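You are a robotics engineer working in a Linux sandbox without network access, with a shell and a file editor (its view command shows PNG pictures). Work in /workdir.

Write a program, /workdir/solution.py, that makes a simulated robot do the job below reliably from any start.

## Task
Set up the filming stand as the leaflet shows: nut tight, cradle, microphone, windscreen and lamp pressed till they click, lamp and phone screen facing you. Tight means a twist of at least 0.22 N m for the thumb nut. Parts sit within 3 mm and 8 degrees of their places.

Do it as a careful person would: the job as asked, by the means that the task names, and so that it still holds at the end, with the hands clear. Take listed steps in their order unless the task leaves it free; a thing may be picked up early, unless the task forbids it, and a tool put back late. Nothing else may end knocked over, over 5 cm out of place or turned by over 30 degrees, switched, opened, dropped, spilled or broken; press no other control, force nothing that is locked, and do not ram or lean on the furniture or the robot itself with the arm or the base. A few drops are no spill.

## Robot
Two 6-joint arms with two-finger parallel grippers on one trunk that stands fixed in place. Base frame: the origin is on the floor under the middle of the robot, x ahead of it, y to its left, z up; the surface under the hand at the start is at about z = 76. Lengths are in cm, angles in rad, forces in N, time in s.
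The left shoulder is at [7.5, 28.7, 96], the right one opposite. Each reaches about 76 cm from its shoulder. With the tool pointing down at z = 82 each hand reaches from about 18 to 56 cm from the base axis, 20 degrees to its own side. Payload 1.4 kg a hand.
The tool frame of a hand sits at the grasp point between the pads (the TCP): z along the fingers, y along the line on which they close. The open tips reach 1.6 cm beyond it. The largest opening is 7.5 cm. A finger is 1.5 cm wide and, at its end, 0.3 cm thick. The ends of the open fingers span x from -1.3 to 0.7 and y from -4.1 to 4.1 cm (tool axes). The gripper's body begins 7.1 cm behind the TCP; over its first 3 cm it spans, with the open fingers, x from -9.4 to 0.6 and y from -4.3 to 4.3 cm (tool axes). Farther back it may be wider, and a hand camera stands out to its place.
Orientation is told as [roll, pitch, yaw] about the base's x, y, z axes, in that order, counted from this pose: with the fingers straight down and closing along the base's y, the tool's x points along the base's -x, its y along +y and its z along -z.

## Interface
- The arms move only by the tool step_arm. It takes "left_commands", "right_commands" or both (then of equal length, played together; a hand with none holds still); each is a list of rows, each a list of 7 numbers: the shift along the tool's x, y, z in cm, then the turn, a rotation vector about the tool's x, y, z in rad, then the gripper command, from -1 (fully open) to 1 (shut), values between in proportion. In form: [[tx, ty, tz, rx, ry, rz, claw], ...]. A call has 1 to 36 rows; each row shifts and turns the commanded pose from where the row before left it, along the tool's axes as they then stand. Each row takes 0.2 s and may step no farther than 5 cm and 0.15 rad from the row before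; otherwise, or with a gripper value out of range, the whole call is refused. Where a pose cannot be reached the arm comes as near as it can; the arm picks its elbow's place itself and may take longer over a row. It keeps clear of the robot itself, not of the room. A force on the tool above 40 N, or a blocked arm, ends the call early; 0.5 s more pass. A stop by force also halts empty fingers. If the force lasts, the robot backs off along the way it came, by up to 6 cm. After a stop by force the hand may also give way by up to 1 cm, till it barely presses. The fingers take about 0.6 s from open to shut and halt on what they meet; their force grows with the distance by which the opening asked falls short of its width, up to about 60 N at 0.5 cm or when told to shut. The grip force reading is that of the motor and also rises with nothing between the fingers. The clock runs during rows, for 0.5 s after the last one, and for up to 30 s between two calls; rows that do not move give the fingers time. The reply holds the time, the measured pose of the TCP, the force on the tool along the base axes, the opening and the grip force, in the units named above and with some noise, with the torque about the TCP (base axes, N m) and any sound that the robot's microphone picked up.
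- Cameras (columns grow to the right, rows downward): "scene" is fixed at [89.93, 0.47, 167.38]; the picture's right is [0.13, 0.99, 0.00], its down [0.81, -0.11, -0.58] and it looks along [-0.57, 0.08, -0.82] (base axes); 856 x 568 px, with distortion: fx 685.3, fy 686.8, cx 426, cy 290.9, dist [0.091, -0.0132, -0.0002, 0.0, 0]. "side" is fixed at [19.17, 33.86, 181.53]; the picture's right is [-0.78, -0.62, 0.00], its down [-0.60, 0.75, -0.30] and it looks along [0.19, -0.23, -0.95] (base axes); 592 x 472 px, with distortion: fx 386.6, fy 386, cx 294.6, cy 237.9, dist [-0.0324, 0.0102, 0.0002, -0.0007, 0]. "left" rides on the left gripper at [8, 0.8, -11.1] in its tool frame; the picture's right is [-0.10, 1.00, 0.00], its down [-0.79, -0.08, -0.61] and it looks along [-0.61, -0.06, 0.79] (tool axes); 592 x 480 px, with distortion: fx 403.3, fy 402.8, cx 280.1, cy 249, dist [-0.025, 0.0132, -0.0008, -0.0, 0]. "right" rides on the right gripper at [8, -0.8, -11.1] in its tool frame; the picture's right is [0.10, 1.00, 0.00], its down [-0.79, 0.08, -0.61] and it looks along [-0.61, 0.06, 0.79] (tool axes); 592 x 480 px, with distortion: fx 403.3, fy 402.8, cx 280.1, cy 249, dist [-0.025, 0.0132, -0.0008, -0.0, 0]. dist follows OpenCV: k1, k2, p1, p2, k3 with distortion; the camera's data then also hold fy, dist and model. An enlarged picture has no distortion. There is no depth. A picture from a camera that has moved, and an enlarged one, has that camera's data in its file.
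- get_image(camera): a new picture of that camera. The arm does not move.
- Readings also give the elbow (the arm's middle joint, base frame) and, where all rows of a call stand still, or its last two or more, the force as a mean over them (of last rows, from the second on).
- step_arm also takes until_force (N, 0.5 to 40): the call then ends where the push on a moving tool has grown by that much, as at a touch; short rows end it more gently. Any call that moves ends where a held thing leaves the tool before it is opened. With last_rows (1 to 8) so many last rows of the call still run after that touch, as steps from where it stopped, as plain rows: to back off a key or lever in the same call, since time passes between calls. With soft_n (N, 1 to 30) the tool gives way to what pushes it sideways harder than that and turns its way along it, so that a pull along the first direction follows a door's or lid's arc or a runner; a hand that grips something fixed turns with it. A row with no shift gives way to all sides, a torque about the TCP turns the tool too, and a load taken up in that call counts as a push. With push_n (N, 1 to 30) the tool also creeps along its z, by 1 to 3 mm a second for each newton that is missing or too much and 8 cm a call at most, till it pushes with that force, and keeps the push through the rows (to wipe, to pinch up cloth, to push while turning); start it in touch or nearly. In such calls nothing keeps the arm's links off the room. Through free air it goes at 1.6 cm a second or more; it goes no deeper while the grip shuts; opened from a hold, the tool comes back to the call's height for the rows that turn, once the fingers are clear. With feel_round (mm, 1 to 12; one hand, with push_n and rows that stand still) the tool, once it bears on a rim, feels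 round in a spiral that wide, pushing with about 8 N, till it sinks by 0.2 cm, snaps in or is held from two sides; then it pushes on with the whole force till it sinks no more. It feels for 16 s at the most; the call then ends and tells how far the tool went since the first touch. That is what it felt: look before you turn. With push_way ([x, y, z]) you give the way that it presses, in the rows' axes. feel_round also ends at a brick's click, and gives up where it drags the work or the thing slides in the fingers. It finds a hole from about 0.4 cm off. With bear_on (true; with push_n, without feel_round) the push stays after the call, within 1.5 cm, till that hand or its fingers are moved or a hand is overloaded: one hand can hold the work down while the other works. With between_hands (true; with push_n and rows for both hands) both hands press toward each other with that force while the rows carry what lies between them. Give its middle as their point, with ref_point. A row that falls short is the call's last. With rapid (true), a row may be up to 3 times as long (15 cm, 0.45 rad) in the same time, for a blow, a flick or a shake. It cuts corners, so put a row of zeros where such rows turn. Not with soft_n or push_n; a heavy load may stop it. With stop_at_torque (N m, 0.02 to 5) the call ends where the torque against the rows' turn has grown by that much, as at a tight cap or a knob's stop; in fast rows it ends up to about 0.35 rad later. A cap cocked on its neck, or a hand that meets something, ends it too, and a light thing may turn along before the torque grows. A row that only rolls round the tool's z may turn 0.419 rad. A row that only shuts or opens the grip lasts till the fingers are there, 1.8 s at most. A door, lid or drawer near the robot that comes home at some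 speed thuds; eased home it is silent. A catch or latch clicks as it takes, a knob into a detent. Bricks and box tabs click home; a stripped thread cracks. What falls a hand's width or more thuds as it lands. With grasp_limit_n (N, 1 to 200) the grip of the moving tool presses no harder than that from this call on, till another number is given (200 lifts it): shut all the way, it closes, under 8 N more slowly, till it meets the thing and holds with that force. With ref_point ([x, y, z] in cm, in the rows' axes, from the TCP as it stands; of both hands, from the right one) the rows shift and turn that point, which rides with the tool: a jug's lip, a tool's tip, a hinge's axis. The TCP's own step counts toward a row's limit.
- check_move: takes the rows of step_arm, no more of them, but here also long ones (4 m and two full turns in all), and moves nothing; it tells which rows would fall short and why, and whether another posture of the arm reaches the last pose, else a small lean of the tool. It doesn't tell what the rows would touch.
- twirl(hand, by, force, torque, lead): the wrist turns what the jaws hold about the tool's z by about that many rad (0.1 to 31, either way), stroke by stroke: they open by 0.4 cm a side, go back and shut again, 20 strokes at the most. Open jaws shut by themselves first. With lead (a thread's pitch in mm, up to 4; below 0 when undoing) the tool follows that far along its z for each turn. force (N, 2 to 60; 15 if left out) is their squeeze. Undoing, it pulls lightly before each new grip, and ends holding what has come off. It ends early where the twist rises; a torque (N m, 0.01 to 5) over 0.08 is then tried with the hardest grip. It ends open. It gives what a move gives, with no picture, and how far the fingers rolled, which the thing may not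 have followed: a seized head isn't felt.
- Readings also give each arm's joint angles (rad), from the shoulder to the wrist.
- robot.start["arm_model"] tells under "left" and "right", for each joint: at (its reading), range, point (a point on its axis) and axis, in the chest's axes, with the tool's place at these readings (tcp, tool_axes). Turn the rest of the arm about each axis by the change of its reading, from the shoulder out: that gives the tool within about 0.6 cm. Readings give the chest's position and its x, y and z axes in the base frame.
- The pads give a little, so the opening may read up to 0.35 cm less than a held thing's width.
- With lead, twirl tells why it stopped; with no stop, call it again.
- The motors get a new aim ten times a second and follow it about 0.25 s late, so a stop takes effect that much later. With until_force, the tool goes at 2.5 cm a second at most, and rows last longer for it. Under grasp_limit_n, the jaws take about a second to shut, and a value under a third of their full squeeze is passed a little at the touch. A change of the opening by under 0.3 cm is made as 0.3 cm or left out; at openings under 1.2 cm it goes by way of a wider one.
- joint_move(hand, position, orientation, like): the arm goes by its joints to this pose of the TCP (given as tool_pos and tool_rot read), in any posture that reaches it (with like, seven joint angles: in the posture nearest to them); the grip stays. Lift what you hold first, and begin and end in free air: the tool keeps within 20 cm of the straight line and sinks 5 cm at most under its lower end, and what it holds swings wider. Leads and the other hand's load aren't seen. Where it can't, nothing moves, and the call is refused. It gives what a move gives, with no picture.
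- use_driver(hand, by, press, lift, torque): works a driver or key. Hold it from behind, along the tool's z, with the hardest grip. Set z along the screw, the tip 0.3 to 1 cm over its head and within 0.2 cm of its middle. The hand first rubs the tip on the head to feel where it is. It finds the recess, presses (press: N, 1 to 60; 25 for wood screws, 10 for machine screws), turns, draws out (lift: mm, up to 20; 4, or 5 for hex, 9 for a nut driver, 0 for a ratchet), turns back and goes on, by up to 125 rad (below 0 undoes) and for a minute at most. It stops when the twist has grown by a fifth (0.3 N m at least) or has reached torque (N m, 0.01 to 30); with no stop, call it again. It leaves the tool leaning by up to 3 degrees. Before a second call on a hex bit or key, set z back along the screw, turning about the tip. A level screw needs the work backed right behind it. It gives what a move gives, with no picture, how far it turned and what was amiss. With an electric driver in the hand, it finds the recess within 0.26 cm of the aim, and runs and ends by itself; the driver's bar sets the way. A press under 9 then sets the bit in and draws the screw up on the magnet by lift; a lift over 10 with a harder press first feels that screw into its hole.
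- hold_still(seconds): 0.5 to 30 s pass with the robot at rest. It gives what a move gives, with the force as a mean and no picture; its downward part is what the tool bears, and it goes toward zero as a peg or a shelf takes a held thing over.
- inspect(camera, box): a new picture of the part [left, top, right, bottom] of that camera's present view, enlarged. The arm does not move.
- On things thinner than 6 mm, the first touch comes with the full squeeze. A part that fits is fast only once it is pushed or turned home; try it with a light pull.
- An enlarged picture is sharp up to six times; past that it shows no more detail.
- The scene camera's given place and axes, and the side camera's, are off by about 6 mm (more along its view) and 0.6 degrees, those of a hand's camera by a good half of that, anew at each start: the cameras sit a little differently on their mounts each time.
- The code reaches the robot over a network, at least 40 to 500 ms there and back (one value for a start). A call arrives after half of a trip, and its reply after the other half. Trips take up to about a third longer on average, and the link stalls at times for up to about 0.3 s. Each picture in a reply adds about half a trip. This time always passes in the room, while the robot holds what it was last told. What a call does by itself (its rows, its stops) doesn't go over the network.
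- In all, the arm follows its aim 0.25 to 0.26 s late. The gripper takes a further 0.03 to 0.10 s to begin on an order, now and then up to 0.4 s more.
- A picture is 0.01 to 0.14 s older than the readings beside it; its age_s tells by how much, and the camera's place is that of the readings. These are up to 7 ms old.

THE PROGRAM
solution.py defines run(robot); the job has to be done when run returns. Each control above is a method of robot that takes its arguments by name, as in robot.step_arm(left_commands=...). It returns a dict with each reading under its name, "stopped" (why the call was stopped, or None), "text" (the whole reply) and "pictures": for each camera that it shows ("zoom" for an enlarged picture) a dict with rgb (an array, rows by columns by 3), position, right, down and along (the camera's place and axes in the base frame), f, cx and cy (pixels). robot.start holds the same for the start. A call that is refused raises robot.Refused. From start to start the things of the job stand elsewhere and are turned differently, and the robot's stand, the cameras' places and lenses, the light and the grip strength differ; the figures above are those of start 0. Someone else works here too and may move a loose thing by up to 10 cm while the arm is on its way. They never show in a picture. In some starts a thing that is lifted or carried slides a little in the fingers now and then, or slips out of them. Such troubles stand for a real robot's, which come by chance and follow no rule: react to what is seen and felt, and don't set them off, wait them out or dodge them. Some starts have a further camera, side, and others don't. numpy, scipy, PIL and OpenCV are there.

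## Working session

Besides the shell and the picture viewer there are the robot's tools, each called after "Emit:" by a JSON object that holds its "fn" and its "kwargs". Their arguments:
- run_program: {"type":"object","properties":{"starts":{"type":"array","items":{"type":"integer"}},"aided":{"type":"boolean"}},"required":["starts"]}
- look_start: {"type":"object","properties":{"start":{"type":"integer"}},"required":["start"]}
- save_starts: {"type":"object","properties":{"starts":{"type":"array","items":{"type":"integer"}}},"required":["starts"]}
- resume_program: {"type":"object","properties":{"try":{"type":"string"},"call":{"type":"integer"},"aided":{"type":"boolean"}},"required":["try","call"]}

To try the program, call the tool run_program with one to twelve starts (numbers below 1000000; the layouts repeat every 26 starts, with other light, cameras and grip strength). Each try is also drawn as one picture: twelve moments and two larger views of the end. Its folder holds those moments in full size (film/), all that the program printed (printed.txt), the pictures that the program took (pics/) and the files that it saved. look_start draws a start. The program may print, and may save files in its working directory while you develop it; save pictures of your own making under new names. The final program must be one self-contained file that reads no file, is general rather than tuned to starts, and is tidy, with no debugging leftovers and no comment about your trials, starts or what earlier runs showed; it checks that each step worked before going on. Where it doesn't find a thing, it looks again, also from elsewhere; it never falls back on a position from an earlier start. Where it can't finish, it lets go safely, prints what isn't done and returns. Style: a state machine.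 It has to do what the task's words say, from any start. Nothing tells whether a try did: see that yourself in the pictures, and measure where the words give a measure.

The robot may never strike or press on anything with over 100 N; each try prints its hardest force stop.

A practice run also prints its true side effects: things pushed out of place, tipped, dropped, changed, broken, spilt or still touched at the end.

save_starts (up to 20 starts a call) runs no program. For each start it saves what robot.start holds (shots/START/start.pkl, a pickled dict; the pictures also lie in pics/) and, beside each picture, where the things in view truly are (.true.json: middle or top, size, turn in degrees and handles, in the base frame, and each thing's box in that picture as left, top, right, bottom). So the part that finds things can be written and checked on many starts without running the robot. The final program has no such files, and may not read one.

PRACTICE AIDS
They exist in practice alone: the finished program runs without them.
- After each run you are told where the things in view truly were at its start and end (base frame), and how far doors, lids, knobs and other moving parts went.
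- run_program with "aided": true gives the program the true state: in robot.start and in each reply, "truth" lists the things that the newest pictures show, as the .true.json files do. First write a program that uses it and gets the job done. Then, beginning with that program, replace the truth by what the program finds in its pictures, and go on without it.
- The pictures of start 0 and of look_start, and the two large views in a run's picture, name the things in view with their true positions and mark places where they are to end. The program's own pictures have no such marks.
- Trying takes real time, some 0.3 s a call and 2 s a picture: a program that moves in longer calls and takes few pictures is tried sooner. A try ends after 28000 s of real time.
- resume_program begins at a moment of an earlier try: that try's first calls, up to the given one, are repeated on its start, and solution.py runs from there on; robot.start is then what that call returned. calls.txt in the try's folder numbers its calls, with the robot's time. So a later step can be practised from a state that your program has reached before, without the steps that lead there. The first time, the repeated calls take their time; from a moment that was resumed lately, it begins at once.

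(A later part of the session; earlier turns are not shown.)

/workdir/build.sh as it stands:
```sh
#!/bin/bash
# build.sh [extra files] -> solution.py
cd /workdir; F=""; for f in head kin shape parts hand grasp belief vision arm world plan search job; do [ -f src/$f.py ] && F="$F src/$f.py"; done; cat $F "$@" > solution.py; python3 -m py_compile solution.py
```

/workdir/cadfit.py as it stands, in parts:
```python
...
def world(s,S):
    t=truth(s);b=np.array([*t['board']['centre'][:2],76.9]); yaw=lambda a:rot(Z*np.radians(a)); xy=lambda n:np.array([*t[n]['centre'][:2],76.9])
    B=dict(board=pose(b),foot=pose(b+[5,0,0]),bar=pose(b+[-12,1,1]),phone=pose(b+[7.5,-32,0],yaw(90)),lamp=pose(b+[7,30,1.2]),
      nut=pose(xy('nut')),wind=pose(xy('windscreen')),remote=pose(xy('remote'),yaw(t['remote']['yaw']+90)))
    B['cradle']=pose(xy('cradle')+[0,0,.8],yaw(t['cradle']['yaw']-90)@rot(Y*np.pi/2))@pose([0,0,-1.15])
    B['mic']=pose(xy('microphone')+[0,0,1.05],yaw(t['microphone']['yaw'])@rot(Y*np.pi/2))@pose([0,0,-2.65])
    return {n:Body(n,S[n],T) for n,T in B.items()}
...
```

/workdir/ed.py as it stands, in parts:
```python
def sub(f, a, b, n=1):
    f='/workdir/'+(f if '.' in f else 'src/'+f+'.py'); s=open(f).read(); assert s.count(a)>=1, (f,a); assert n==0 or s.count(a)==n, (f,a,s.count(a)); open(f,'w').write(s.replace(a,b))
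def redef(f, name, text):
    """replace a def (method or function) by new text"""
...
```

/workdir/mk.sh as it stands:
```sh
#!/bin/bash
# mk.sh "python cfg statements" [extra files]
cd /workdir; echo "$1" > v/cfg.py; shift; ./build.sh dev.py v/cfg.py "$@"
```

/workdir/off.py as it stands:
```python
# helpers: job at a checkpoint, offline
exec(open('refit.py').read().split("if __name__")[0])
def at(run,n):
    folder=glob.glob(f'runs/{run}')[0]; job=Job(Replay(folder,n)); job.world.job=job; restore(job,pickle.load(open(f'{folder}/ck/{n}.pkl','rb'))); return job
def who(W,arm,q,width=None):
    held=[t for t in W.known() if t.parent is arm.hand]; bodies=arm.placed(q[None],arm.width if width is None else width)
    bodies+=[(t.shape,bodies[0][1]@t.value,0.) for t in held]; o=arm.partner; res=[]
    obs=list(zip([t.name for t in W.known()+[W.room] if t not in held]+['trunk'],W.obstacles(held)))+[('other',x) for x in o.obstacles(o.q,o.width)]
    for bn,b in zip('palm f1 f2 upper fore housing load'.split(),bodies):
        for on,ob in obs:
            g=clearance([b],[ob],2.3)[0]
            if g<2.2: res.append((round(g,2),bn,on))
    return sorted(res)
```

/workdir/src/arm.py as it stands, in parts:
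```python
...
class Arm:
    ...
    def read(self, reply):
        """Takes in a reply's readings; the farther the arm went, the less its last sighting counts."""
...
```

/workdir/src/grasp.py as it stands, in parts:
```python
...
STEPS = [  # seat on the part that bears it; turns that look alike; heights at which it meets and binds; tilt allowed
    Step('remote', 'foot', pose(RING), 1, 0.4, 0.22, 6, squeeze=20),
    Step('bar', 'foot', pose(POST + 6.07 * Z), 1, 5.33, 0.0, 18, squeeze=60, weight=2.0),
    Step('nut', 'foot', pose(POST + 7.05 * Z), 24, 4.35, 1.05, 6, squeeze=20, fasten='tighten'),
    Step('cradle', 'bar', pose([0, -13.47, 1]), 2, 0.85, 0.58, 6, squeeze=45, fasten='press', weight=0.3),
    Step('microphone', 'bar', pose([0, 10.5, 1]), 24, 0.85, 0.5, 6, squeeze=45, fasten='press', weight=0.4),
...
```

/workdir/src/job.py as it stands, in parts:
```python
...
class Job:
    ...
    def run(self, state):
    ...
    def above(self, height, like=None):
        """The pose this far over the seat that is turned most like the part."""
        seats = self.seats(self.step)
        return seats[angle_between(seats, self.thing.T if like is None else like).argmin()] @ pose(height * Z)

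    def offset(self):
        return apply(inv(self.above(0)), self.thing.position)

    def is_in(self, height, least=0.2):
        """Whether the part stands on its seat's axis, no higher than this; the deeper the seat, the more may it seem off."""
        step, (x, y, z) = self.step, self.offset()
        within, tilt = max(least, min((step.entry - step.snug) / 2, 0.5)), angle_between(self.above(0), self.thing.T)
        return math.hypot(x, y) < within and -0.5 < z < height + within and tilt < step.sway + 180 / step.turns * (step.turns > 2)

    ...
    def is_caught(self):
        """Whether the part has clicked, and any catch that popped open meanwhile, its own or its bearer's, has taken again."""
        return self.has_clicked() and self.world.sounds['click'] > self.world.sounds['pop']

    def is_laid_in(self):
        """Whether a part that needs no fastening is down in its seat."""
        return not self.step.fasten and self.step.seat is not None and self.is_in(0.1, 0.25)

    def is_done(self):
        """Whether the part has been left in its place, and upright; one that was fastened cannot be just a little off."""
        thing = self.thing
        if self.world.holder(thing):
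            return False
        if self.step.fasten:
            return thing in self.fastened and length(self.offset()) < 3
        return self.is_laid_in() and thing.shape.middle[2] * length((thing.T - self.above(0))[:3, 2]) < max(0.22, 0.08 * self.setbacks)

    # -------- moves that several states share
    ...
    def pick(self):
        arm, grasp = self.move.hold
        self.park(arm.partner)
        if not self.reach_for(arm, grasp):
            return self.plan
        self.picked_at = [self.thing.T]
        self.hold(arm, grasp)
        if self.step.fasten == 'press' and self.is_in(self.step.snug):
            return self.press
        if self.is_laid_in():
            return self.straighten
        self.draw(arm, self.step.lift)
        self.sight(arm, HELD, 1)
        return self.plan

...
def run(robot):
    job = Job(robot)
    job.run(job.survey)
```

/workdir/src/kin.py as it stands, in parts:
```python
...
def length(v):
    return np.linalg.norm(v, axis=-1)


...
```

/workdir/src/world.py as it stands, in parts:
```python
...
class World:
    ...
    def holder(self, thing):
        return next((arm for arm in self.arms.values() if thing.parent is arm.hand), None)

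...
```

```bash
cd /workdir && cat src/parts.py; cat dev.py | head -150
```

```text
# ---------------------------------------------------------------- the kit (z is up from each part's base)

POST, RING = np.array([2.8, 0, 0]), np.array([-2.8, 0, 1.43])  # on the foot
UPRIGHT = turn(-Y, 90)  # stands a slab on its edge, its face toward -x
EGG = np.array([[1.65 * math.sin(a) * (1 - 0.22 * math.cos(a)), -2.5 * math.cos(a)] for a in np.arange(16) * math.pi / 8])


def wedge(near, far, depth):
    return np.array([[depth, far], [-depth, near], [-depth, -near], [depth, -far]]) / 2


def board_shape():
    shape = Shape(1.0).loft(box((-17, 17), (-43, 43), (-0.9, 0)), METAL)
    for y in (7, -9):
        shape.loft(prism(rectangle(5.95, 0.95), [(0, 0), (0, 0.93), (0.1, 1.03)]), WOOD, pose([-12, y, 0]), base=METAL)
    for T, outline, hole in ((pose([-4, -22, 0]), rectangle(3.2, 4.4), rectangle(1.13, 1.13)),
                             (pose([-4, 18, 0]), rectangle(3.2, 3.2), circle(0.47))):
        shape.loft(prism(outline, [(0, 0), (0, 1.21)]), WOOD, T, base=METAL).mark(hole, 1.21, DARK, METAL, T)
    shape.loft(prism(rectangle(9.2, 2.8), [(0, 0), (0, 2.2)]), WOOD, pose([7.5, -32, 0]), base=METAL)
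    shape.solid(box((-0.5, 0.5), (-0.5, 0.5), (1.18, 3.4)), pose([7, 30, 0]))
    return shape.loft(lathe([(2.17, 0), (2.17, 1.18)]), WOOD, pose([7, 30, 0]), base=METAL)


def foot_shape():
    T = pose(POST)
    shape = Shape().loft(prism(rectangle(12, 19, 1.82), rounded(0, 1.43, 0.16)), DARK)
    shape.loft(lathe([(1.99, 1.43), (1.99, 1.82), (1.29, 2.23)]), DARK, T, base=DARK)
    shape.loft(lathe([(1.29, 2.23), (1.29, 5.97), (1.19, 6.07)]), DARK, T, base=DARK)
    shape.loft(prism(wedge(1.88, 1.15, 1.42), [(0, 6.07), (0, 6.76), (0.1, 7.03)]), METAL, T, base=DARK)
    shape.loft(lathe([(0.59, 7.03), (0.59, 9.0)]), METAL, T, base=METAL)
    shape.loft(prism(rectangle(0.545, 1.0), [(0, 9.2), (0, 11.25), (0.08, 11.4)]), METAL, T, base=METAL)
    rim = prism(EGG, [(-0.37, 0), (-0.37, 0.4), (-0.05, 0.4), (-0.05, 0), (0.3, 0)])
    for k in range(len(EGG)):
        shape.solid(rim[:4, [k - 1, k]].swapaxes(0, 1), pose(RING))
    return shape.loft(rim, [RED, RED, RED, DARK], pose(RING), solid=False, base=DARK)


def remote_shape():
    return Shape().loft(prism(EGG, [(0, 0), (0, 1.17)]), LIGHT).mark(circle(0.8) + [0, 0.71], 1.24, RED, LIGHT)


def bar_shape():
    outline = np.array([[1.5, -15.9], [1.5, 11.3], [0.8, 11.9], [-0.8, 11.9], [-1.5, 11.3], [-1.5, -15.9]])
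    shape = Shape().loft(prism(outline, [(0, 0), (0, 1)]), METAL)
    for z, T, key in ((1, pose(), wedge(2.01, 1.26, 1.48)), (0, turn(Y, 180), wedge(1.26, 2.01, 1.48))):
        for hole in (key, rectangle(1.15, 1.15) + [0, -13.47], circle(0.435) + [0, 10.5]):
            shape.mark(hole, z, DARK, METAL, T)
    return shape.mark(circle(1.06) + [0, 10.5], 1.02, RED, METAL).mark(circle(0.55) + [0, 10.5], 1.02, METAL, RED)


def nut_shape():
    return Shape().loft(lathe([(1.61, 0), (1.73, 0.12), (1.73, 1.4), (1.61, 1.52)]), RED).mark(circle(0.62), 1.52, DARK, METAL)


def cradle_shape():
    shape = Shape().loft(prism(rectangle(1.59, 7.9), [(0, 0), (0, 3.16)]), DARK).mark(rectangle(0.92, 7.28), 3.16, DARK, METAL)
    return shape.loft(prism(rectangle(1.11, 1.11), [(0.07, -0.91), (0, -0.66), (0, 0)]), METAL)


def microphone_shape():
    body = lathe([(0.95, 0), (1.03, 0.08), (1.03, 3.02), (1.03, 3.33), (1.03, 3.94), (0.95, 4.02)])
    shape = Shape().loft(body, [DARK, DARK, RED, DARK, DARK]).loft(lathe([(0.29, -0.9), (0.36, -0.71), (0.36, 0)]), METAL)
    return shape.loft(lathe([(0.8, 4.02), (0.8, 5.78), (0.52, 6.22)]), METAL, base=DARK)


def windscreen_shape(squash=np.zeros(3)):
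    """The foam, shrunk along a way by that vector's length."""
    rings = lathe([(1.5, 0), (1.7, 0.3), (1.7, 2.19), (1.55, 3.1), (1.09, 3.77), (0.05, 4.0)])
    return Shape().loft(rings - ((rings - 2 * Z) @ unit(squash))[..., None] * squash, RED)


def phone_shape():
    T, rings = pose(7.35 * Z) @ UPRIGHT, prism(rectangle(14.52, 7.0), [(0.08, -0.38), (-0.06, -0.26), (0, 0.38), (0.1, 0.38)])
    shape = Shape().loft(rings, [METAL, METAL, DARK], T)
    shape.plain = len(shape.ends)
    for up in (4.45, 5.95):
        shape.mark(circle(0.58) + [up, 2.2], 0.4, DARK, METAL, T @ turn(X, 180))
    return shape.mark(circle(0.215) + [6.68, 0], 0.4, METAL, DARK, T)


def lamp_shape():
    T = pose(11.35 * Z) @ UPRIGHT
    outer = [(7.72, -0.96), (7.92, -0.88), (8.0, -0.68), (8.0, 0.39), (8.0, 0.65), (7.88, 0.94), (7.59, 1.06)]
    rings = lathe([(5.89, -0.96), *outer, *[(13.61 - r, z) for r, z in outer[::-1]]], 64)
    shape = Shape(0.8).loft(rings, [DARK] * 4 + [LIGHT] * 7 + [DARK] * 3, T, solid=False, creases=False)
    for k in range(0, 64, 4):
        shape.solid(rings[[1, 3, 5, 7, 8, 10, 12, 14]][:, [k, (k + 4) % 64]].swapaxes(0, 1), T)
    return shape.loft(lathe([(1.18, 0), (1.18, 3.2)]), DARK)


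# ================================================================ development only
import os, pickle, time, traceback, sys, glob
np.set_printoptions(precision=2, suppress=True, linewidth=200)
import ctypes, resource
cv2.setNumThreads(1)
    for _n in ('openblas_set_num_threads', 'openblas_set_num_threads64_', 'scipy_openblas_set_num_threads', 'scipy_openblas_set_num_threads64_'):
        try: getattr(ctypes.CDLL(_l), _n)(1)
        except AttributeError: pass
CFG = dict(stop_at=None, resume=None, state=None, overlays=True)
_t0 = time.time(); _log = None
def out(*a):
    global _log
    if _log is None: _log = open('log.txt', 'w')
    print(*a, file=_log, flush=True)
class Spy:
    def __init__(s, robot): s.r = robot; s.start = robot.start; s.Refused = robot.Refused; s.n = 0; s.last = robot.start; s.hist = []
    def __getattr__(s, k):
        f = getattr(s.r, k)
        def call(**kw):
            r = f(**kw); s.n += 1
            if 'clock' in r: s.last = r
            if k in ('inspect', 'get_image'):
                p = dict(next(iter(r['pictures'].values()))); p['rgb'] = cv2.imencode('.png', p['rgb'])[1]; os.makedirs('raw', exist_ok=True); pickle.dump(p, open(f'raw/{s.n}.pkl', 'wb'))
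            for l in r['text'].split('\n') if k not in ('inspect', 'get_image') else ():
                if l.strip() and l.split(':')[0] not in s.start and 'joints allow' not in l and 'mean force' not in l and 'stops so far' not in l or l.startswith('stopped'): out('   >>', s.n, l[:400])
            return r
        return call
def overlay(view, bodies, others, flip):
    im = (255 * (np.clip(view.rgb, 0, 255) / 255) ** 0.7).astype(np.uint8)[:, :, ::-1].copy()
    for b in bodies:
        o = Outline(view, b, others, 5.0)
        if len(o) < 2: continue
        o.place().candidates(4); g, t = o.misfit(1.8)
        for p, tt in zip(o.uv, t):
            u, v = np.round(p).astype(int); im[v:v + 2, u:u + 2] = (0, 255, 0) if tt > .35 else (255, 0, 255)
    return cv2.rotate(im, cv2.ROTATE_180) if flip else im
def rel(A, B):
    E = inv(A) @ B; return f"{(E[:3,3]*10).round(1)}mm {np.degrees(rotvec(E[:3,:3])).round(1)}"
def hl(T):
    z = T[:3, 2]; return f"{T[:3,3].round(1)} h{np.degrees(np.arctan2(z[1],z[0])):.0f} l{np.degrees(np.arccos(np.clip(-z[2],-1,1))):.0f}"
def snapshot(job):
    W = job.world; F = W.belief.frames
    return dict(values=W.belief.values(), parents=[F.index(f.parent) if f.parent else None for f in F], cov=W.belief.covariance,
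                missing=[t.name for t in W.missing], votes={t.name: v for t, v in W.votes.items()}, todo=[s.part + '_' * (s.on == 'board') for s in job.todo], shaded=[s.part for s in job.shaded], fastened=[t.name for t in job.fastened],
                arms={h: {k: v for k, v in vars(a).items() if isinstance(v, (np.ndarray, float, int))} | dict(q=a.q) for h, a in W.arms.items()},
                extra={k: v for k, v in vars(job).items() if isinstance(v, (np.ndarray, float, int, bool, str))})
def restore(job, S):
    W = job.world; F = W.belief.frames
    for f, p in zip(F, S['parents']): f.parent = None if p is None else F[p]
    for h, a in W.arms.items():
        d = dict(S['arms'][h]); a.flange.reading = d.pop('q'); vars(a).update(d)
    W.belief.set(S['values']); W.belief.covariance = S['cov']; W.missing = {W.things[n] for n in S['missing']}
    W.votes.update({W.things[n]: v for n, v in S.get('votes', {}).items()})
    job.fastened = {W.things[n] for n in S.get('fastened', [])}
    by = {s.part: s for s in STEPS} | {s.part + '_': aside(s) for s in STEPS}; job.shaded = [by[n] for n in S.get('shaded', [])]; job.todo = [by[n] for n in S['todo']]; vars(job).update(S['extra']); job.checks = job.checks or 3
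def patch(cls, name, after):
    f = getattr(cls, name)
    def g(self, *a, **k):
        r = f(self, *a, **k); after(self, r, *a, **k); return r
    setattr(cls, name, g)
def _learn(W, q, view, bodies, *a, **k):
    view.q = q
def _measure(W, q, thing, views, *a, **k):
    n = W.robot.n; J = W.job
    s = f"  {n} see {thing.name} {q[0]:.2f}{' TURNED' if q[1] else ''}{' v%.0f' % W.votes[thing] if thing.name in TWINS else ''} [" + ' '.join(f"{v.camera.name}:{getattr(v,'q',0):.2f}" for v in views) + ']'
    h = W.holder(thing)
    if h: s += f" inhand {rel(J.last_held,thing.value) if getattr(J,'last_held',None) is not None else ''}"; J.last_held = thing.value
    else: J.last_held = None
    if J.todo and thing is J.thing:
        base = J.bearer(J.step); S = J.seats(J.step); S = S[np.argmin(angle_between(S, thing.T))]
        if J.step.seat is not None and length(thing.position - S[:3, 3]) < 9 and (h or thing.parent is not W.board):
            s += f" toseat {rel(S,thing.T)} sd {(W.belief.spread(thing,base,thing.position)*10).round(2)}"
        elif not h and J.move: s += f" togrip {rel(thing.T@J.move.hold.grasp.T,J.move.hold.arm.hand.T)}"
    out(s)
    if CFG['overlays']: dump(W, views, n)
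def dump(W, views, n):
    os.makedirs('ov', exist_ok=True)
    for v in views:
        fingers = W.arms[v.camera.name].fingers if v.camera.name in HANDS else []
        cv2.imwrite(f'ov/{n:04d}_{v.camera.name}.jpg', overlay(v, W.known() + fingers, W.solids(), v.camera.name in HANDS), [1, 88])
def _settle(arm, ok, T, point=None, **k):
    local = np.zeros(3) if point is None else apply(inv(arm._from), point)
    out(f"  {arm.robot.n} settle {bool(ok)} in {arm.robot.n-arm._n0} err {((apply(arm.hand.T,local)-apply(T,local))*10).round(1)} {angle_between(T,arm.hand.T):.1f}deg margin {arm.chain.margin(arm.q):.2f}")
_s = Arm.settle
def _settle0(arm, *a, **k):
    arm._n0, arm._from = arm.robot.n, arm.hand.T; return _s(arm, *a, **k)
Arm.settle = _settle0
patch(World, 'learn', _learn); patch(World, 'measure', _measure); patch(Arm, 'settle', _settle)
patch(Arm, 'grip', lambda a, r, w, f=None: out(f"  {a.robot.n} grip {a.side} {w:.1f} {f} -> {a.width} {a.robot.last[a.side+'_grasp_force']}") if f else None)
def _look(W, views, *a, **k): W.looked = getattr(W, 'looked', [])[-5:] + [(W.robot.n, views)] if W.missing else []
patch(World, 'look', _look)
def _closer(W, r, thing, results): out(f"  closer {thing.name} {[(round(float(s), 2), apply(T, thing.shape.middle).round().tolist()) for s, T in results[:4]]} -> {r[0]:.2f}")
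patch(Search, 'look_closer', _closer)
def _found(S, found):
    W = S.world
    out('  find', *[f"{t.name[:3]} {r[0][0]:.2f} {apply(r[0][1], t.shape.middle).round(1)} up{r[0][1][2,:3].round(1)}" for t, r in found.items()])
    for n, views in W.looked: dump(W, views, n)
    W.looked = []
patch(Search, 'run', _found)
def _route(R, m):
    s, T = '  route', R.thing.T
    while m:
        s += f" {m.hold.arm.side[0].upper()}{m.hold.grasp.width:.1f}{m.hold.grasp.T[:3,3].round(1)} {hl(T@m.hold.grasp.T)} > {hl(m.goal@m.hold.grasp.T)}{' ^' if m.aloft else ' _' if m.onward else ''}"; T = m.goal; m = m.onward
    out(s, f'cost {R.cheapest()[1]:.1f}')
patch(Route, 'solve', _route)
patch(Job, 'skew', lambda j, r, c: out(f'  {j.world.robot.n} skew {r:+.2f} {list(c)}'))
_sight = Job.sight
def _sight0(job, arm, *a, **k):
    os.makedirs('sights', exist_ok=True); n = job.world.robot.n; S = snapshot(job); r = _sight(job, arm, *a, **k)
    pickle.dump((S, n, arm.side, a, k), open(f'sights/{job.world.robot.n}.pkl', 'wb')); return r
Job.sight = _sight0
def _follow(arm, r, path, load=None):
    J = arm.robot.job
    held = [t for t in J.world.things.values() if t.parent is arm.hand]
    if held: arm_c, arm.centre = arm.centre, apply(held[0].value, held[0].shape.middle)
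    with open('lags.pkl', 'ab') as f: pickle.dump(dict(n=arm.robot.n, side=arm.side, held=held[0].name if held else None, loaded=load is not None, before=arm._before, q=arm.q, target=np.array(path)[-3:], cmd=arm.chain.inverse(arm.aim), droop=arm.droop(arm.q, arm.centre), lag=arm.lag.copy(), F=arm.force, M=arm.torque), f)
    if held: arm.centre = arm_c
    if load is not None and J.todo:
        out(f"    {arm.robot.n} push rows {len(path)} F {arm.force} M {arm.torque} w {arm.width} off {(J.offset()*10).round(1)}")
_f = Arm.follow
def _follow0(arm, *a, **k):
    arm._before = arm.q; return _f(arm, *a, **k)
Arm.follow = _follow0
patch(Arm, 'follow', _follow)
class Halt(BaseException): pass
def traced(name):
    f = getattr(Job, name)
    def g(job):
        spy = job.world.robot; part = job.todo[0].part if job.todo else '-'
        out(f"== {spy.n} {part} {name} clock {spy.last['clock']:.0f} real {time.time()-_t0:.0f} cpu {time.process_time():.0f} mem {resource.getrusage(0).ru_maxrss//1024}")
        os.makedirs('ck', exist_ok=True); pickle.dump(snapshot(job), open(f'ck/{spy.n}.pkl', 'wb'))
        if CFG['stop_at'] == (part, name): raise Halt
        try: return f(job)
        except Setback as e: out('  !! SETBACK', e); raise
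    setattr(Job, name, g)
def run(robot):
    for name in 'survey plan search shove make_room square straighten pick set_down hand_over seat press tighten release check recover finish give_up clear_way mend'.split():
        if hasattr(Job, name): traced(name)
    spy = Spy(robot)
    try:
        if CFG['resume']:
            folder, n = CFG['resume']; spy.start = pickle.load(open(f'{folder}/start.pkl', 'rb')); spy.n = n
        pickle.dump(spy.start, open('start.pkl', 'wb'))
        job = Job(spy); job.world.job = spy.job = job
        if CFG['resume']:
            restore(job, pickle.load(open(f'{folder}/ck/{n}.pkl', 'rb')))
            if 'clock' not in spy.last: spy.last = dict(clock=0)
```

```bash
cd /workdir && grep -n "^==" runs/063_start194/log.txt | grep -n cradle; awk '/cradle seat/{f=1} /microphone plan/{f=0} f' runs/063_start194/log.txt | cut -c1-220 | tail -50
```

```text
29:235:== 357 cradle plan clock 688 real 1170 cpu 85 mem 366
30:237:== 357 cradle pick clock 688 real 1175 cpu 89 mem 366
31:246:== 370 cradle plan clock 714 real 1200 cpu 93 mem 366
32:248:== 370 cradle set_down clock 714 real 1202 cpu 95 mem 366
33:254:== 377 cradle plan clock 730 real 1226 cpu 97 mem 366
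34:256:== 377 cradle pick clock 730 real 1227 cpu 98 mem 366
35:265:== 393 cradle plan clock 760 real 1258 cpu 103 mem 366
36:267:== 393 cradle seat clock 760 real 1258 cpu 103 mem 366
37:276:== 408 cradle press clock 786 real 1312 cpu 106 mem 366
38:283:== 413 cradle release clock 795 real 1332 cpu 106 mem 366
== 393 cradle seat clock 760 real 1258 cpu 103 mem 366
  397 see cradle 0.76 v162 [left:0.68 scene:0.67] inhand [-2.   0.4 -0.4]mm [ 0.1  6.5 -0.3] toseat [-6.1 -3.5 40.3]mm [-0.1  6.1 -0.9] sd [0.36 0.38 0.35]
  399 settle True in 2 err [ 0.1 -0.2 -0.1] 0.2deg margin 0.31
  402 see cradle 0.65 v162 [left:0.66 scene:0.68 side:0.66] inhand [ 0.1 -0.   0.1]mm [ 0.  -0.7 -0. ] toseat [-0.4 -0.4 10.4]mm [ 0.3 -0.4  0.2] sd [0.32 0.29 0.27]
  402 settle True in 0 err [-0.4 -0.4 -0.6] 0.6deg margin 0.31
    403 push rows 3 F [ 0.1 -0.1  1.3] M [ 0.06 -0.01 -0.04] w 3.13 off [-0.2 -0.3  7.9]
    404 push rows 20 F [ 0.4 -1.2  0.4] M [ 0.07 -0.01  0.05] w 3.13 off [-2.1  0.1  6.4]
    405 push rows 2 F [-2.   2.3  1.9] M [-0.05  0.04  0.04] w 3.13 off [-1.8  0.7  6.3]
  408 see cradle 0.69 v162 [left:0.70 scene:0.68 side:0.68] inhand [ 0.8 -0.2  0.3]mm [ 0.1 -2.1 -0. ] toseat [-1.   0.2  6.8]mm [ 0.1 -2.1  0. ] sd [0.28 0.3  0.28]
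== 408 cradle press clock 786 real 1312 cpu 106 mem 366
    409 push rows 3 F [-0.9 -0.4  7.9] M [0.22 0.   0.08] w 3.13 off [-1.6  0.4  3.5]
    410 push rows 3 F [-1.4 -0.1 10.1] M [ 0.29 -0.11  0.06] w 3.13 off [-1.5  0.7  0.7]
    411 push rows 3 F [ 0.  -1.4 10.9] M [ 0.4  -0.13  0.1 ] w 3.13 off [-1.5  0.7  0.4]
   >> 412 heard: snap
    412 push rows 3 F [ 0.4 -1.2 13.6] M [ 0.38 -0.09  0.02] w 3.13 off [-1.6  0.9 -3.8]
    413 push rows 6 F [-2.3  1.6  1. ] M [-0.06  0.02  0.01] w 3.13 off [-0.6  1.1  1.5]
== 413 cradle release clock 795 real 1332 cpu 106 mem 366
  415 settle False in 1 err [0.2 0.9 2. ] 0.4deg margin 0.31
  418 see cradle 0.66 v162 [left:0.76 scene:0.66] toseat [-1.3  0.2  0.8]mm [ 0.4 -1.9 -0.5] sd [0.34 0.32 0.28]
```

```bash
cd /workdir && grep -n "STEPS = " -B18 -A14 src/*.py | cut -c1-200; time python3 t49.py 062 063 2>&1 | cut -c1-220
```

```text
src/grasp.py-1-
src/grasp.py-2-
src/grasp.py-3-# ---------------------------------------------------------------- the leaflet's steps, and how each part can be held
src/grasp.py-4-
src/grasp.py-5-Grasp = namedtuple('Grasp', 'T width cost depth slack', defaults=[3.5, 0.0])  # T is the tool's pose in the part's frame
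src/grasp.py-6-Step = namedtuple('Step', 'part on seat turns entry snug sway squeeze fasten weight lift', defaults=[None, 0.0, 1.2])
src/grasp.py-7-LYING = turn(Y, 90)
src/grasp.py-8-RESTS = dict(remote=pose(), nut=pose(), windscreen=pose(),
src/grasp.py-9-             cradle=pose([-1.58, 0, 0.795]) @ LYING, microphone=pose([-2.0, 0, 1.03]) @ LYING)
src/grasp.py:10:STEPS = [  # seat on the part that bears it; turns that look alike; heights at which it meets and binds; tilt allowed
src/grasp.py-11-    Step('remote', 'foot', pose(RING), 1, 0.4, 0.22, 6, squeeze=20),
src/grasp.py-12-    Step('bar', 'foot', pose(POST + 6.07 * Z), 1, 5.33, 0.0, 18, squeeze=60, weight=2.0),
src/grasp.py-13-    Step('nut', 'foot', pose(POST + 7.05 * Z), 24, 4.35, 1.05, 6, squeeze=20, fasten='tighten'),
src/grasp.py-14-    Step('cradle', 'bar', pose([0, -13.47, 1]), 2, 0.85, 0.58, 6, squeeze=45, fasten='press', weight=0.3),
src/grasp.py-15-    Step('microphone', 'bar', pose([0, 10.5, 1]), 24, 0.85, 0.5, 6, squeeze=45, fasten='press', weight=0.4),
src/grasp.py-16-    Step('windscreen', 'microphone', pose(4.02 * Z), 24, 2.25, 0.9, 7, squeeze=12, fasten='press'),
src/grasp.py-17-    Step('phone', 'cradle', pose(0.6 * Z), 1, 2.56, 0.0, 6, squeeze=40, weight=1.7, lift=3.4),
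src/grasp.py-18-    Step('lamp', 'foot', pose(POST + 9.25 * Z), 1, 2.15, 0.9, 6, squeeze=50, fasten='press', weight=1.6, lift=3.4)]
src/grasp.py-19-LEANS = (-30, -15, 0, 12, 24, 34, 44)
src/grasp.py-20-
src/grasp.py-21-
src/grasp.py-22-def pinch(point, heading, lean, roll=0.0, deep=1.0):
src/grasp.py-23-    """The tool's pose with a point between its pads, this deep from their tips."""
src/grasp.py-24-    return tool_pose(point, heading, lean, roll) @ pose([0.1 + 0.3 * max(deep - 0.6, 0), 0, deep - 1.66])
062175: cra.pre(R1.6) +0.0,+0.0,-0.0 | cra.rel +0.1,+0.2,+0.0 | mic.pre +0.1,+0.4,+0.0 | pho.rel -0.0,+0.4,-0.0 | -.che -0.1,+0.8,-0.7 | ph [ 0.7 -0.5]
062176: cra.pre(L3.2) -0.1,+0.3,-0.4 | cra.rel -0.4,+0.1,-0.4 | mic.pre +0.0,+0.3,-0.3 | pho.rel +0.0,+0.2,-0.5 | -.che +0.0,-0.3,-1.9 | ph [ 0.6 -0.7]
062177: cra.pre(L3.2) +0.1,+0.2,-0.0 | cra.rel -0.1,+0.1,-0.1 | mic.pre +0.3,-0.2,-0.3 | pho.rel -0.0,-0.1,-0.3 | -.che -0.0,+0.2,-0.8 | ph [0.6 0.5]
062178: cra.pre(L3.2) -0.2,-0.1,-0.4 | cra.rel -0.3,-0.4,-0.6 | mic.pre +0.1,-1.7,-1.3 | pho.rel +0.1,-1.4,-1.2 | -.che -0.1,-1.5,-0.9 | ph [-2.1  0.8]
062179: cra.pre(L3.2) +0.4,+0.6,-0.7 | cra.rel -0.0,-1.2,-0.6 | mic.pre -0.1,-0.4,-1.5 | pho.rel -0.0,-0.4,-1.5 | -.che -0.1,-0.2,-1.7 | ph [ 0.3 -1.3]
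062180: cra.pre(L1.6) +0.1,-0.4,+0.0 | cra.rel -0.5,-0.3,+0.2 | mic.pre -0.1,-0.2,-0.0 | pho.rel -0.1,-0.3,-0.0 | -.che +0.0,-0.1,-0.4 | ph [-0.  -0.7]
062181: cra.pre(R1.6) -0.3,-0.0,+0.3 | cra.rel -0.2,-0.0,+0.3 | mic.pre +0.0,+0.2,+0.4 | pho.rel -0.1,+0.1,+0.4 | -.che -0.1,-0.3,+0.4 | ph [-0.1 -0.4]
062182: cra.pre(L3.2) +0.5,+0.2,-0.3 | cra.rel +0.0,+0.3,-0.5 | mic.pre +0.2,+0.2,-0.6 | pho.rel +0.1,+0.4,-0.6 | -.che +0.0,+0.3,-0.8 | ph [0.6 0.1]
062183: cra.pre(L3.2) +0.4,+0.1,-0.1 | cra.rel +0.5,-0.5,-0.3 | mic.pre +0.1,-1.9,-1.5 | pho.rel +0.0,-1.7,-1.6 | -.che +0.9,-1.1,-1.2 | ph [-2.4 -1. ]
062184: cra.pre(L3.2) +0.6,+0.0,-0.2 | cra.rel -0.2,+0.2,+0.3 | mic.pre +0.7,-0.1,-0.3 | pho.rel +0.6,-0.1,-0.4 | -.che +0.4,-0.1,-0.6 | ph [-1.1 -0.4]
063185: cra.pre(L3.2) +0.2,-0.1,+0.1 | cra.rel +0.4,-0.2,+0.0 | mic.pre +0.6,-0.6,-0.6 | pho.rel +0.3,-0.6,-0.6 | -.che +0.3,-0.5,-0.9 | ph [ 0.8 -2. ]
063186: cra.pre(L3.2) +0.3,-0.2,-0.5 | cra.rel -0.2,-0.4,-0.2 | mic.pre -0.0,-0.2,-0.6 | pho.rel -0.1,-0.1,-0.5 | -.che -0.1,-0.7,-1.9 | ph [-1.2 -0.4]
063187: cra.pre(L1.6) +0.1,-0.3,+0.1 | cra.rel -0.0,-0.5,+0.1 | mic.pre +0.1,-0.2,-0.1 | pho.rel +0.1,-0.2,-0.1 | -.che +0.0,-0.1,-0.7 | ph [ 0.8 -0.5]
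063188: cra.pre(L3.2) +0.0,-0.2,-0.6 | cra.rel -0.2,-0.4,-1.1 | mic.pre +0.1,-0.5,-1.3 | pho.rel +0.0,-0.4,-1.2 | -.che -0.2,-0.4,-0.6 | ph [-0.8 -0.8]
063189: cra.pre(L3.2) -0.1,-0.2,-0.3 | cra.rel -0.3,-0.3,-0.2 | mic.pre +0.1,-0.5,-0.4 | pho.rel -0.0,-0.4,-0.4 | -.che -0.5,-0.7,-0.4 | ph [-1.3  1.1]
063190: cra.pre(L1.6) +0.3,+0.3,+0.3 | cra.rel -0.3,+0.0,+0.4 | mic.pre -0.2,+0.2,+0.4 | pho.rel +0.1,-0.0,+0.5 | -.che -0.1,+0.3,+0.6 | ph [ 1.2 -0.1]
063192: cra.pre(R3.2) +0.2,-0.0,-0.2 | cra.rel +0.2,-1.0,-0.0 | mic.pre +0.3,-0.5,-0.1 | pho.rel +0.1,-0.3,-0.1 | -.che -0.1,-0.4,-0.8 | ph [ 0.2 -0.2]
063193: cra.pre(L3.2) +0.1,-0.4,-0.3 | cra.rel +0.1,-0.3,-0.3 | mic.pre +0.2,-0.3,-0.5 | pho.rel -0.0,-0.4,-0.6 | pho.rel -0.0,-0.3,-1.0 | -.che +0.3,-0.6,-4.2 | ph [-0.6 -0.8]
063194: cra.pre(L3.2) +0.1,-2.1,+0.0 | cra.rel +0.1,-2.2,-0.1 | mic.pre +0.3,-1.9,-0.5 | pho.rel +0.3,-3.3,-0.7 | -.che -0.2,-3.6,-0.8 | ph [-6.2 -0.3]
063217: cra.pre(L3.2) +0.1,-0.1,-0.1 | cra.rel -0.1,-0.8,-0.2 | mic.pre -0.1,-0.1,-1.0 | pho.rel -0.0,-0.2,-0.9 | -.che -0.2,-0.2,-1.1 | ph [ 0.2 -0.9]
real	0m20.478s
user	0m20.188s
sys	0m0.343s
```

```bash
cd /workdir && sed -n 150,175p dev.py; cat ed.py; grep -n "^== 41[0-9]" runs/063_start194/log.txt; sed -n 415,422p runs/063_start194/calls.txt | cut -c1-160; grep -n "shunned" src/plan.py
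```

```text
            if 'clock' not in spy.last: spy.last = dict(clock=0)
            if CFG['state'] not in (None, 'plan') and CFG.get('replan', True): job.plan()
        if 'experiment' in globals(): experiment(job, spy)
        else: job.run(getattr(job, CFG['state'] or ('plan' if CFG['resume'] else 'survey')))
    except Halt: out('halted')
    except Exception: out(traceback.format_exc())
    out(f"== {spy.n} end clock {spy.last['clock']:.0f} real {time.time()-_t0:.0f} cpu {time.process_time():.0f} mem {resource.getrusage(0).ru_maxrss//1024}")
def sub(f, a, b, n=1):
    f='/workdir/'+(f if '.' in f else 'src/'+f+'.py'); s=open(f).read(); assert s.count(a)>=1, (f,a); assert n==0 or s.count(a)==n, (f,a,s.count(a)); open(f,'w').write(s.replace(a,b))
def redef(f, name, text):
    """replace a def (method or function) by new text"""
    import re
    f='/workdir/'+(f if '.' in f else 'src/'+f+'.py'); L=open(f).read().split('\n')
    idx=[i for i,l in enumerate(L) if re.match(r'\s*(def|class) '+name+r'\b',l) and (len(l)-len(l.lstrip()))==(len(text)-len(text.lstrip(' ')))]
    assert len(idx)==1,(name,idx); i=idx[0]; ind=len(L[i])-len(L[i].lstrip()); j=i+1
    while j<len(L) and (not L[j].strip() or len(L[j])-len(L[j].lstrip())>ind): j+=1
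    while not L[j-1].strip(): j-=1
    open(f,'w').write('\n'.join(L[:i]+text.rstrip('\n').split('\n')+L[j:]))
283:== 413 cradle release clock 795 real 1332 cpu 106 mem 366
286:== 418 microphone plan clock 799 real 1339 cpu 107 mem 366
288:== 418 microphone pick clock 799 real 1339 cpu 108 mem 366
415 797.2 s step_arm
416 799.0 s step_arm
417 799.1 s get_image
418 799.6 s inspect
419 801.7 s step_arm
420 811.3 s step_arm
421 814.0 s step_arm
422 814.1 s get_image
116:    def __init__(self, world, step, grasps, seats, shunned):
130:        self.shunned, tried = shunned, [move.hold for move in shunned]
146:        for move in self.shunned:
```

```bash
cd /workdir && sed -n 20,118p src/grasp.py; grep -n "class Route" -A130 src/plan.py
```

```text
def pinch(point, heading, lean, roll=0.0, deep=1.0):
    """The tool's pose with a point between its pads, this deep from their tips."""
    return tool_pose(point, heading, lean, roll) @ pose([0.1 + 0.3 * max(deep - 0.6, 0), 0, deep - 1.66])


def low_pinch(point, heading, lean, deep=0.6, tilt=0.0, width=0.0):
    """A pinch above a point, with the lower fingertip down at its height; tilt leans the hand toward one finger."""
    tilted, T = pose(point) @ turn(Z, heading) @ turn(X, tilt), pinch((0, 0, 0), 0, lean, deep=deep)
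    tips = np.vstack([(FINGER.reshape(-1, 3) + Y * (width / 2 + 0.6)) * [1, side, 1] for side in (1, -1)])
    return tilted @ pose((point[2] - apply(tilted @ T, tips)[:, 2].min()) / tilted[2, 2] * Z) @ T


def lean_cost(lean):
    return (max(lean - 20, 0) / 35) ** 2 + (min(lean, 0) / 35) ** 2


def remote_grasps():
    for heading, lean, tilt in itertools.product(range(0, 360, 15), LEANS, (0, -10, 10)):
        way, slant = turn(Z, heading)[:2, 1], abs(heading % 180 - 90)
        across = (EGG - [0, 0.45]) @ way
        point, width = [*([0, 0.45] + way * (across.max() + across.min()) / 2), 0.2 if slant or tilt else 0.6], np.ptp(across)
        cost = lean_cost(lean) + 5 * bool(slant or tilt) + 2 * math.sin(math.radians(2 * slant)) + 0.2 * abs(tilt)
        T = low_pinch(point, heading, lean, 0.45, tilt, width)
        yield Grasp(T, width, cost)
        yield Grasp(half_turn(Y, 0.585 * Z) @ T, width, cost + 5)


def round_grasps(width, height, floor, middle, endwise):
    """From above, from the side and, for a part that has tipped over, at these headings across its ends."""
    for heading, lean in itertools.product(range(0, 360, 15), LEANS):
        yield Grasp(low_pinch([0, 0, floor], heading, lean, 0.7), width, lean_cost(lean))
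    for heading, lean, side in itertools.product((0, 180), range(55, 131, 15), (1, -1)):
        yield Grasp(pinch([0, 0, middle], heading, side * lean, deep=0.7), width, 4.0)
    for heading, lean, side in itertools.product(endwise, LEANS, (1, -1)):
        yield Grasp(pose(height / 2 * Z) @ inv(LYING) @ pinch((0, 0, 0), side * heading, lean, deep=0.7), height, 5 + lean_cost(lean))


def bar_grasps():
    for y, heading, lean in itertools.product((-5, -2.5, 0, 2.5), (90, -90), LEANS):
        cost = lean_cost(lean) + 0.1 * abs(y + 1)
        yield Grasp(pinch([0, y, 0.5], heading, lean), 3.0, cost)
        for over, tilt in itertools.product((0, 180), (0, -28, 28)):
            low = pose(0.5 * Z) @ turn(Y, over + tilt) @ low_pinch([0, y, -0.9 if tilt else -0.3], heading, lean)
            yield Grasp(low, 3.0 + 0.1 * bool(tilt), cost + (5 if over or tilt else 3))
    for y, heading, roll in itertools.product((-9, -6, -3.5, 3.5, 6), (-40, -20, 0, 20, 40, 160, 180, 200), (90, -90)):
        yield Grasp(pinch([0, y, 0.5], heading, 90, roll, 1.2), 1.0, 0.5 + 0.1 * abs(y + 1) + 3 * (heading > 90))


def cradle_grasps():
    lying = inv(RESTS['cradle'])
    for y, heading, lean in itertools.product((-3.7, -3.35, -1.9, 1.9, 3.35, 3.7), (90, -90), LEANS):
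        yield Grasp(lying @ low_pinch([0, y, 0.25], heading, lean), 3.16, lean_cost(lean) + 0.03 * y * y + 2 * (abs(y) > 3.5))
    for y, heading, lean, tilt in itertools.product((-2.2, 2.2), (90, -90), (0, 24), (-16, 16)):
        yield Grasp(lying @ low_pinch([0, y, 0.2], heading, lean, tilt=tilt, width=3.5), 3.5, 6.0)
    for y, heading, lean in itertools.product((-2.6, 0, 2.6), (90, -90), range(-165, 181, 15)):
        yield Grasp(pinch([0, y, 1.9], heading, lean), 1.59, 0.4 * abs(y) + 5 * (abs(lean) > 90))


def microphone_grasps():
    """Across its body and, where it lies in a tight place, askew or by its head or its plug."""
    lying = inv(RESTS['microphone'])
    for x, heading, lean in itertools.product((-0.6, 0.6, 1.4), (0, 180), (-40, *LEANS)):
        yield Grasp(lying @ low_pinch([x, 0, 0.22], heading, lean, 0.8), 2.06, 0.5 * lean_cost(lean) + 0.3 * abs(x))
    for x, heading, lean, tilt in itertools.product((-0.6, 1.0), (0, 180), (-20, 0, 24), (-18, 18)):
        yield Grasp(lying @ pose(1.03 * Z) @ turn(X, tilt) @ pose(-1.03 * Z) @ low_pinch([x, 0, 0.66], heading, lean, 0.5),
                    2.06, 3.0, slack=0.15)
    for (x, width), heading, askew, lean in itertools.product(((-1.4, 2.06), (0.6, 2.06), (3.2, 1.6)), (0, 180), range(-44, 45, 22), (-20, 0, 24, 44)):
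        width = (width + 1.4 * math.sin(math.radians(abs(askew)))) / math.cos(math.radians(askew))
        yield Grasp(lying @ low_pinch([x, 0, 0.22], heading + askew, lean, 0.8), width, 5 + 0.3 * abs(x) + (askew / 22) ** 2)


def phone_grasps():
    points = [(y, z) for y in (-1.6, 1.6) for z in (3.0, 7.3, 10.3)] + [(0, 12.4)]
    for (y, z), heading, lean in itertools.product(points, (90, -90), range(-150, 181, 20)):
        yield Grasp(pinch([0, y, z], heading, lean, deep=1.5), 0.8, 0.1 * math.hypot(y, z - 7.3))
    for z, heading, lean in itertools.product((5.0, 7.3, 10.0, 12.5), (0, 180), range(-130, 131, 20)):
        yield Grasp(pinch([0, 0, z], heading, lean), 7.2, 2.0 + 0.1 * abs(z - 7.3))
    for z, side, heading, lean in itertools.product((2.4, 5.0, 7.3, 9.6, 12.2), (90, -90), (0, 180), LEANS):
        cost = 4.0 + lean_cost(lean) + 0.06 * (z - 7.3) ** 2
        yield Grasp(pose(z * Z) @ turn(Y, side) @ low_pinch([0, 0, -0.22], heading, lean), 7.2, cost)


def lamp_grasps():
    for hour in (0, 1, 2, 3, 4, 5, 7, 8, 9, 10, 11):
        dial, cost = pose(11.35 * Z) @ turn(X, 30 * hour), 5.5 * math.sin(hour * math.pi / 6) ** 2
        for heading, lean in itertools.product((90, -90), range(-60, 61, 15)):
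            yield Grasp(dial @ pinch([0, 0, 6.8], heading, lean, deep=1.2), 2.02, min(2 * cost, 5.5) + 0.3)
        for heading, roll in itertools.product(range(-50, 51, 10), (90, -90)):
            front = dial @ pinch([0, 0, 6.75], heading, 90, roll, 0.6) @ pose(0.5 * X)
            yield Grasp(front, 2.5, cost + 0.5 + (heading / 60) ** 2)
            if heading in (-20, 0, 20):
                yield Grasp(turn(Z, 180) @ front, 2.5, 6.0)


GRASPS = dict(remote=remote_grasps, bar=bar_grasps, nut=lambda: round_grasps(3.46, 1.52, 0.3, 0.9, [90]),
              cradle=cradle_grasps, microphone=microphone_grasps, windscreen=lambda: round_grasps(3.4, 4.0, 0.6, 1.5, [45, 90, 135]),
              phone=phone_grasps, lamp=lamp_grasps)
111:class Route:
112-    """The cheapest chain of holds from where a part is to one of its seats.
113-
114-    Reach is tabled for all holds at once; clearance is costly, so it is added only along the chain that is ahead."""
115-
116-    def __init__(self, world, step, grasps, seats, shunned):
117-        self.world, self.thing, self.seats = world, world.things[step.part], seats
118-        self.lift, self.rise = step.lift, step.entry + 1.5
119-        holds = [Hold(arm, grasp) for arm in world.arms.values() for grasp in grasps]
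120-        self.holder = world.holder(self.thing)
121-        if self.holder:
122-            held = inv(self.thing.value)
123-            like = min(grasps, key=lambda g: length(g.T[:3, 3] - held[:3, 3]) + angle_between(g.T, held) / 20)
124-            holds.append(Hold(self.holder, like._replace(T=held, slack=0.4)))
125-            first = np.r_[np.full(len(holds) - 1, NEVER), 0]
126-        else:
127-            first = reach_costs(holds, self.thing.T[None], self.lift)[:, 0]
128-        kept = [k for k, hold in enumerate(holds) if first[k] < NEVER or hold.grasp.cost < MAKESHIFT]
129-        self.holds, self.first = [holds[k] for k in kept], first[kept]
130-        self.shunned, tried = shunned, [move.hold for move in shunned]
131-        self.own = np.array([grasp.cost + 1.5 * sum(arm is other and angle_between(grasp.T, like.T) < 20 for other, like in tried)
132-                             for arm, grasp in self.holds])
133-        self.last = reach_costs(self.holds, seats, self.rise)
134-        for k, (arm, grasp) in enumerate(self.holds):
135-            self.last[k] += NEVER * (grasp.cost >= MAKESHIFT and step.seat is not None)
136-            if step.fasten == 'press':
137-                give = np.abs(arm.droop(arm.joints_for(seats @ grasp.T), inv(grasp.T)[:3, 3])).max(-1)
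138-                self.last[k] += 60 * give + 0.4 * np.maximum(FIRM - arm.MOST_WOUND / give, 0)
139-        self.passing, self.checked, self.chosen = None, set(), {}
140-
141-    def table_passages(self):
142-        rests, meetings = resting_places(self.world, self.thing), meeting_places(self.thing)
143-        self.stations, self.crowding = np.concatenate([rests, meetings]), crowding(self.holds)
144-        self.aloft = np.arange(len(self.stations)) >= len(rests)
145-        self.through = np.c_[reach_costs(self.holds, rests, self.lift), reach_costs(self.holds, meetings, 0.0)]
146-        for move in self.shunned:
147-            self.through += length(self.stations[:, :3, 3] - move.goal[:3, 3]) < 5
148-        on_board, in_air = ([(part + row).min(1, initial=NEVER) for row in part] for part in np.hsplit(self.through, [len(rests)]))
149-        self.passing = 4 + np.minimum(on_board, in_air + self.crowding)
150-
151-    def check(self, table, index, cost):
152-        """Adds a test's result to a table's entry, once; tells whether it was there already."""
153-        if (id(table), index) in self.checked:
154-            return True
155-        self.checked.add((id(table), index))
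156-        table[index] += cost()
157-        return False
158-
159-    def passage(self, i, j):
160-        """Chooses where the part passes from one hold to the next; gives what that costs beyond the table's figure."""
161-        costs = lambda: self.through[i] + self.through[j] + self.aloft * self.crowding[i, j]
162-        best = NEVER
163-        for m in np.argsort(costs())[:8]:
164-            if costs()[m] < best - 0.5:
165-                extra = handover_cost(self.world, self.thing, self.holds[i], self.holds[j], self.stations[m]) if self.aloft[m] else 0
166-                for k in () if self.aloft[m] else (i, j):
167-                    self.check(self.through, (k, m), lambda: contact_cost(self.world, self.holds[k], self.thing, self.stations[m], self.lift))
168-                if costs()[m] + extra < best:
169-                    best, self.chosen[i, j] = costs()[m] + extra, m
170-        return max(4 + best - self.passing[i, j], 0)
171-
172-    def cheapest(self):
173-        """The cheapest chain by the tables as they stand, and its cost."""
174-        value = end = self.own + self.last.min(1)
175-        choices = []
176-        for _ in range(0 if self.passing is None else 2):
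177-            onward = self.own[:, None] + self.passing + value
178-            choices.insert(0, np.where(end <= onward.min(1), -1, onward.argmin(1)))
179-            value = np.minimum(end, onward.min(1))
180-        chain = [int(np.argmin(self.first + value))]
181-        for choice in choices:
182-            if choice[chain[-1]] < 0:
183-                break
184-            chain.append(int(choice[chain[-1]]))
185-        return chain, (self.first + value).min()
186-
187-    def solve(self):
188-        world, thing, holds = self.world, self.thing, self.holds
189-        while True:
190-            chain, cost = self.cheapest()
191-            a, z, pairs = chain[0], chain[-1], list(zip(chain, chain[1:]))
192-            seat = int(self.last[z].argmin())
193-            if self.passing is None and cost > 11:
194-                self.table_passages()
195-            elif cost >= NEVER:
196-                return None
197-            elif (self.check(self.first, a, lambda: 0 if self.holder else contact_cost(world, holds[a], thing, thing.T, self.lift))
198-                  and self.check(self.last, (z, seat), lambda: contact_cost(world, holds[z], thing, self.seats[seat], self.rise, 0.8))
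199-                  and all(self.check(self.passing, pair, lambda: self.passage(*pair)) for pair in pairs)):
200-                move = Move(holds[z], self.seats[seat], False, None)
201-                for i, j in pairs[::-1]:
202-                    move = Move(holds[i], self.stations[self.chosen[i, j]], self.aloft[self.chosen[i, j]], move)
203-                return move
204-
205-
206-def widest_stroke(world, nut):
207-    """The hold and the headings, clockwise, over which a hand can turn the nut the farthest."""
208-    angles, strokes = np.arange(210, -211, -5), []
209-    for arm, lean in itertools.product(world.arms.values(), (0, 12, 24, 34, 44, 54)):
210-        grasp = Grasp(low_pinch([0, 0, 0.5], 0, lean, 0.7), 3.46, 0.0, 5.0)
211-        tools = pose(nut.position) @ turn(Z, angles) @ grasp.T
212-        q = arm.joints_for(np.array([tools, raised(tools, -1.0), backed(tools, grasp.depth)]))
213-        good = (arm.chain.margin(q).min(0) > 0.12) & np.r_[False, np.abs(np.diff(q[0], axis=0)).max(1) < 0.3]
214-        if good.any():
215-            good[good] = arm.room(q[0, good], grasp.width + PLAY, world.obstacles([nut]), 0.3) > 0.1
216-        strokes += [(Hold(arm, grasp), angles[a:b]) for a, b in np.flatnonzero(np.diff(np.r_[0, good, 0])).reshape(-1, 2)]
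217-    if not strokes:
218-        raise Setback('no hand can turn it')
219-    return max(strokes, key=lambda stroke: len(stroke[1]))
220-
221-
222-def end_hold(world, bar):
223-    """The best hold near an end of the mounted bar."""
224-    holds = [Hold(arm, Grasp(pose([0, y, 0.5]) @ turn(Y, -tilt) @ pinch((0, 0, 0), heading, lean, deep=0.7), 3.1,
225-                             lean_cost(lean) + 0.06 * tilt - 0.3 * abs(y), 4.5))
226-             for arm, y, heading, lean, tilt in itertools.product(world.arms.values(), (-14, -11, 10), (90, -90), LEANS, (0, 18, 30))]
227-    costs = 3 * reach_costs(holds, bar.T[None], 0.0)[:, 0] + [contact_cost(world, hold, bar, bar.T, 0.0) for hold in holds]
228-    if costs.min() >= NEVER:
229-        raise Setback('no hand can square the bar')
230-    return holds[np.argmin(costs + [hold.grasp.cost for hold in holds])]
231-
232-
233-def touches_behind(cloud, way):
234-    """Stacks of poses in which the shut fingertips stand behind a part that is to go this way."""
235-    postures = np.array([turn(Z, heading) @ turn(X, tilt) @ pinch((0, 0, 0), 0, lean, deep=0.0) for heading, lean, tilt
236-                         in itertools.product(range(-90, 91, 15), LEANS[2:], (0, -22, 22, -40, 40, -55, 55))])
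237-    postures = raised(postures, cloud[:, 2].min() + 0.35 * np.ptp(cloud[:, 2]) - apply(postures, FINGER[-1])[..., 2].min(1))
238-    along, across = cloud @ way, cloud @ np.cross(Z, way)
239-    for share, gap in itertools.product((0, -1, 1), (1.0, 2.0)):
240-        line = across.mean() + share * max(np.ptp(across) / 2 - 1.0, 0)
241-        yield pose((along[np.abs(across - line) < 1].min() - gap) * way + line * np.cross(Z, way)) @ postures
```

```bash
cd /workdir && cp -r src src_bak16 && cat > v/e124.py <<'EOF'
exec(open('ed.py').read())
sub('grasp', "squeeze fasten weight lift', defaults=[None, 0.0, 1.2])", "squeeze fasten weight lift lever', defaults=[None, 0.0, 1.2, 0.0])")
sub('grasp', "squeeze=45, fasten='press', weight=0.3),", "squeeze=45, fasten='press', weight=0.3, lever=9.0),")
sub('grasp', "squeeze=40, weight=1.7, lift=3.4),", "squeeze=40, weight=1.7, lift=3.4, lever=7.35),")
redef('job', 'is_done', '''    def is_done(self):
        """Whether the part has been left in its place; one that was fastened cannot be just a little off.

        Any tilt of the cradle or the phone shifts the phone's middle by the step's lever, so these have to stand upright."""
        step, thing = self.step, self.thing
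        placed = thing in self.fastened and length(self.offset()) < 3 if step.fasten else self.is_laid_in()
        return (placed and not self.world.holder(thing)
                and step.lever * length((thing.T - self.above(0))[:3, 2]) < max(0.22, 0.08 * self.setbacks))
''')
sub('job', '''        if self.step.fasten == 'press' and self.is_in(self.step.snug):
            return self.press
        if self.is_laid_in():
            return self.straighten
''', '''        if self.is_caught() or self.is_laid_in():
            return self.straighten
        if self.step.fasten == 'press' and self.is_in(self.step.snug):
            return self.press
''')
EOF
python3 v/e124.py && cat > v/x194.py <<'EOF'
def experiment(job, spy):
    job.todo.insert(0, STEPS[3]); job.world.sounds['click'] = 1; job.setbacks = 1
    job.run(job.recover)
EOF
./mk.sh "CFG.update(resume=('/workdir/runs/063_start194',418), stop_at=('lamp','plan'))" v/x194.py
```

```text
(no output)
```

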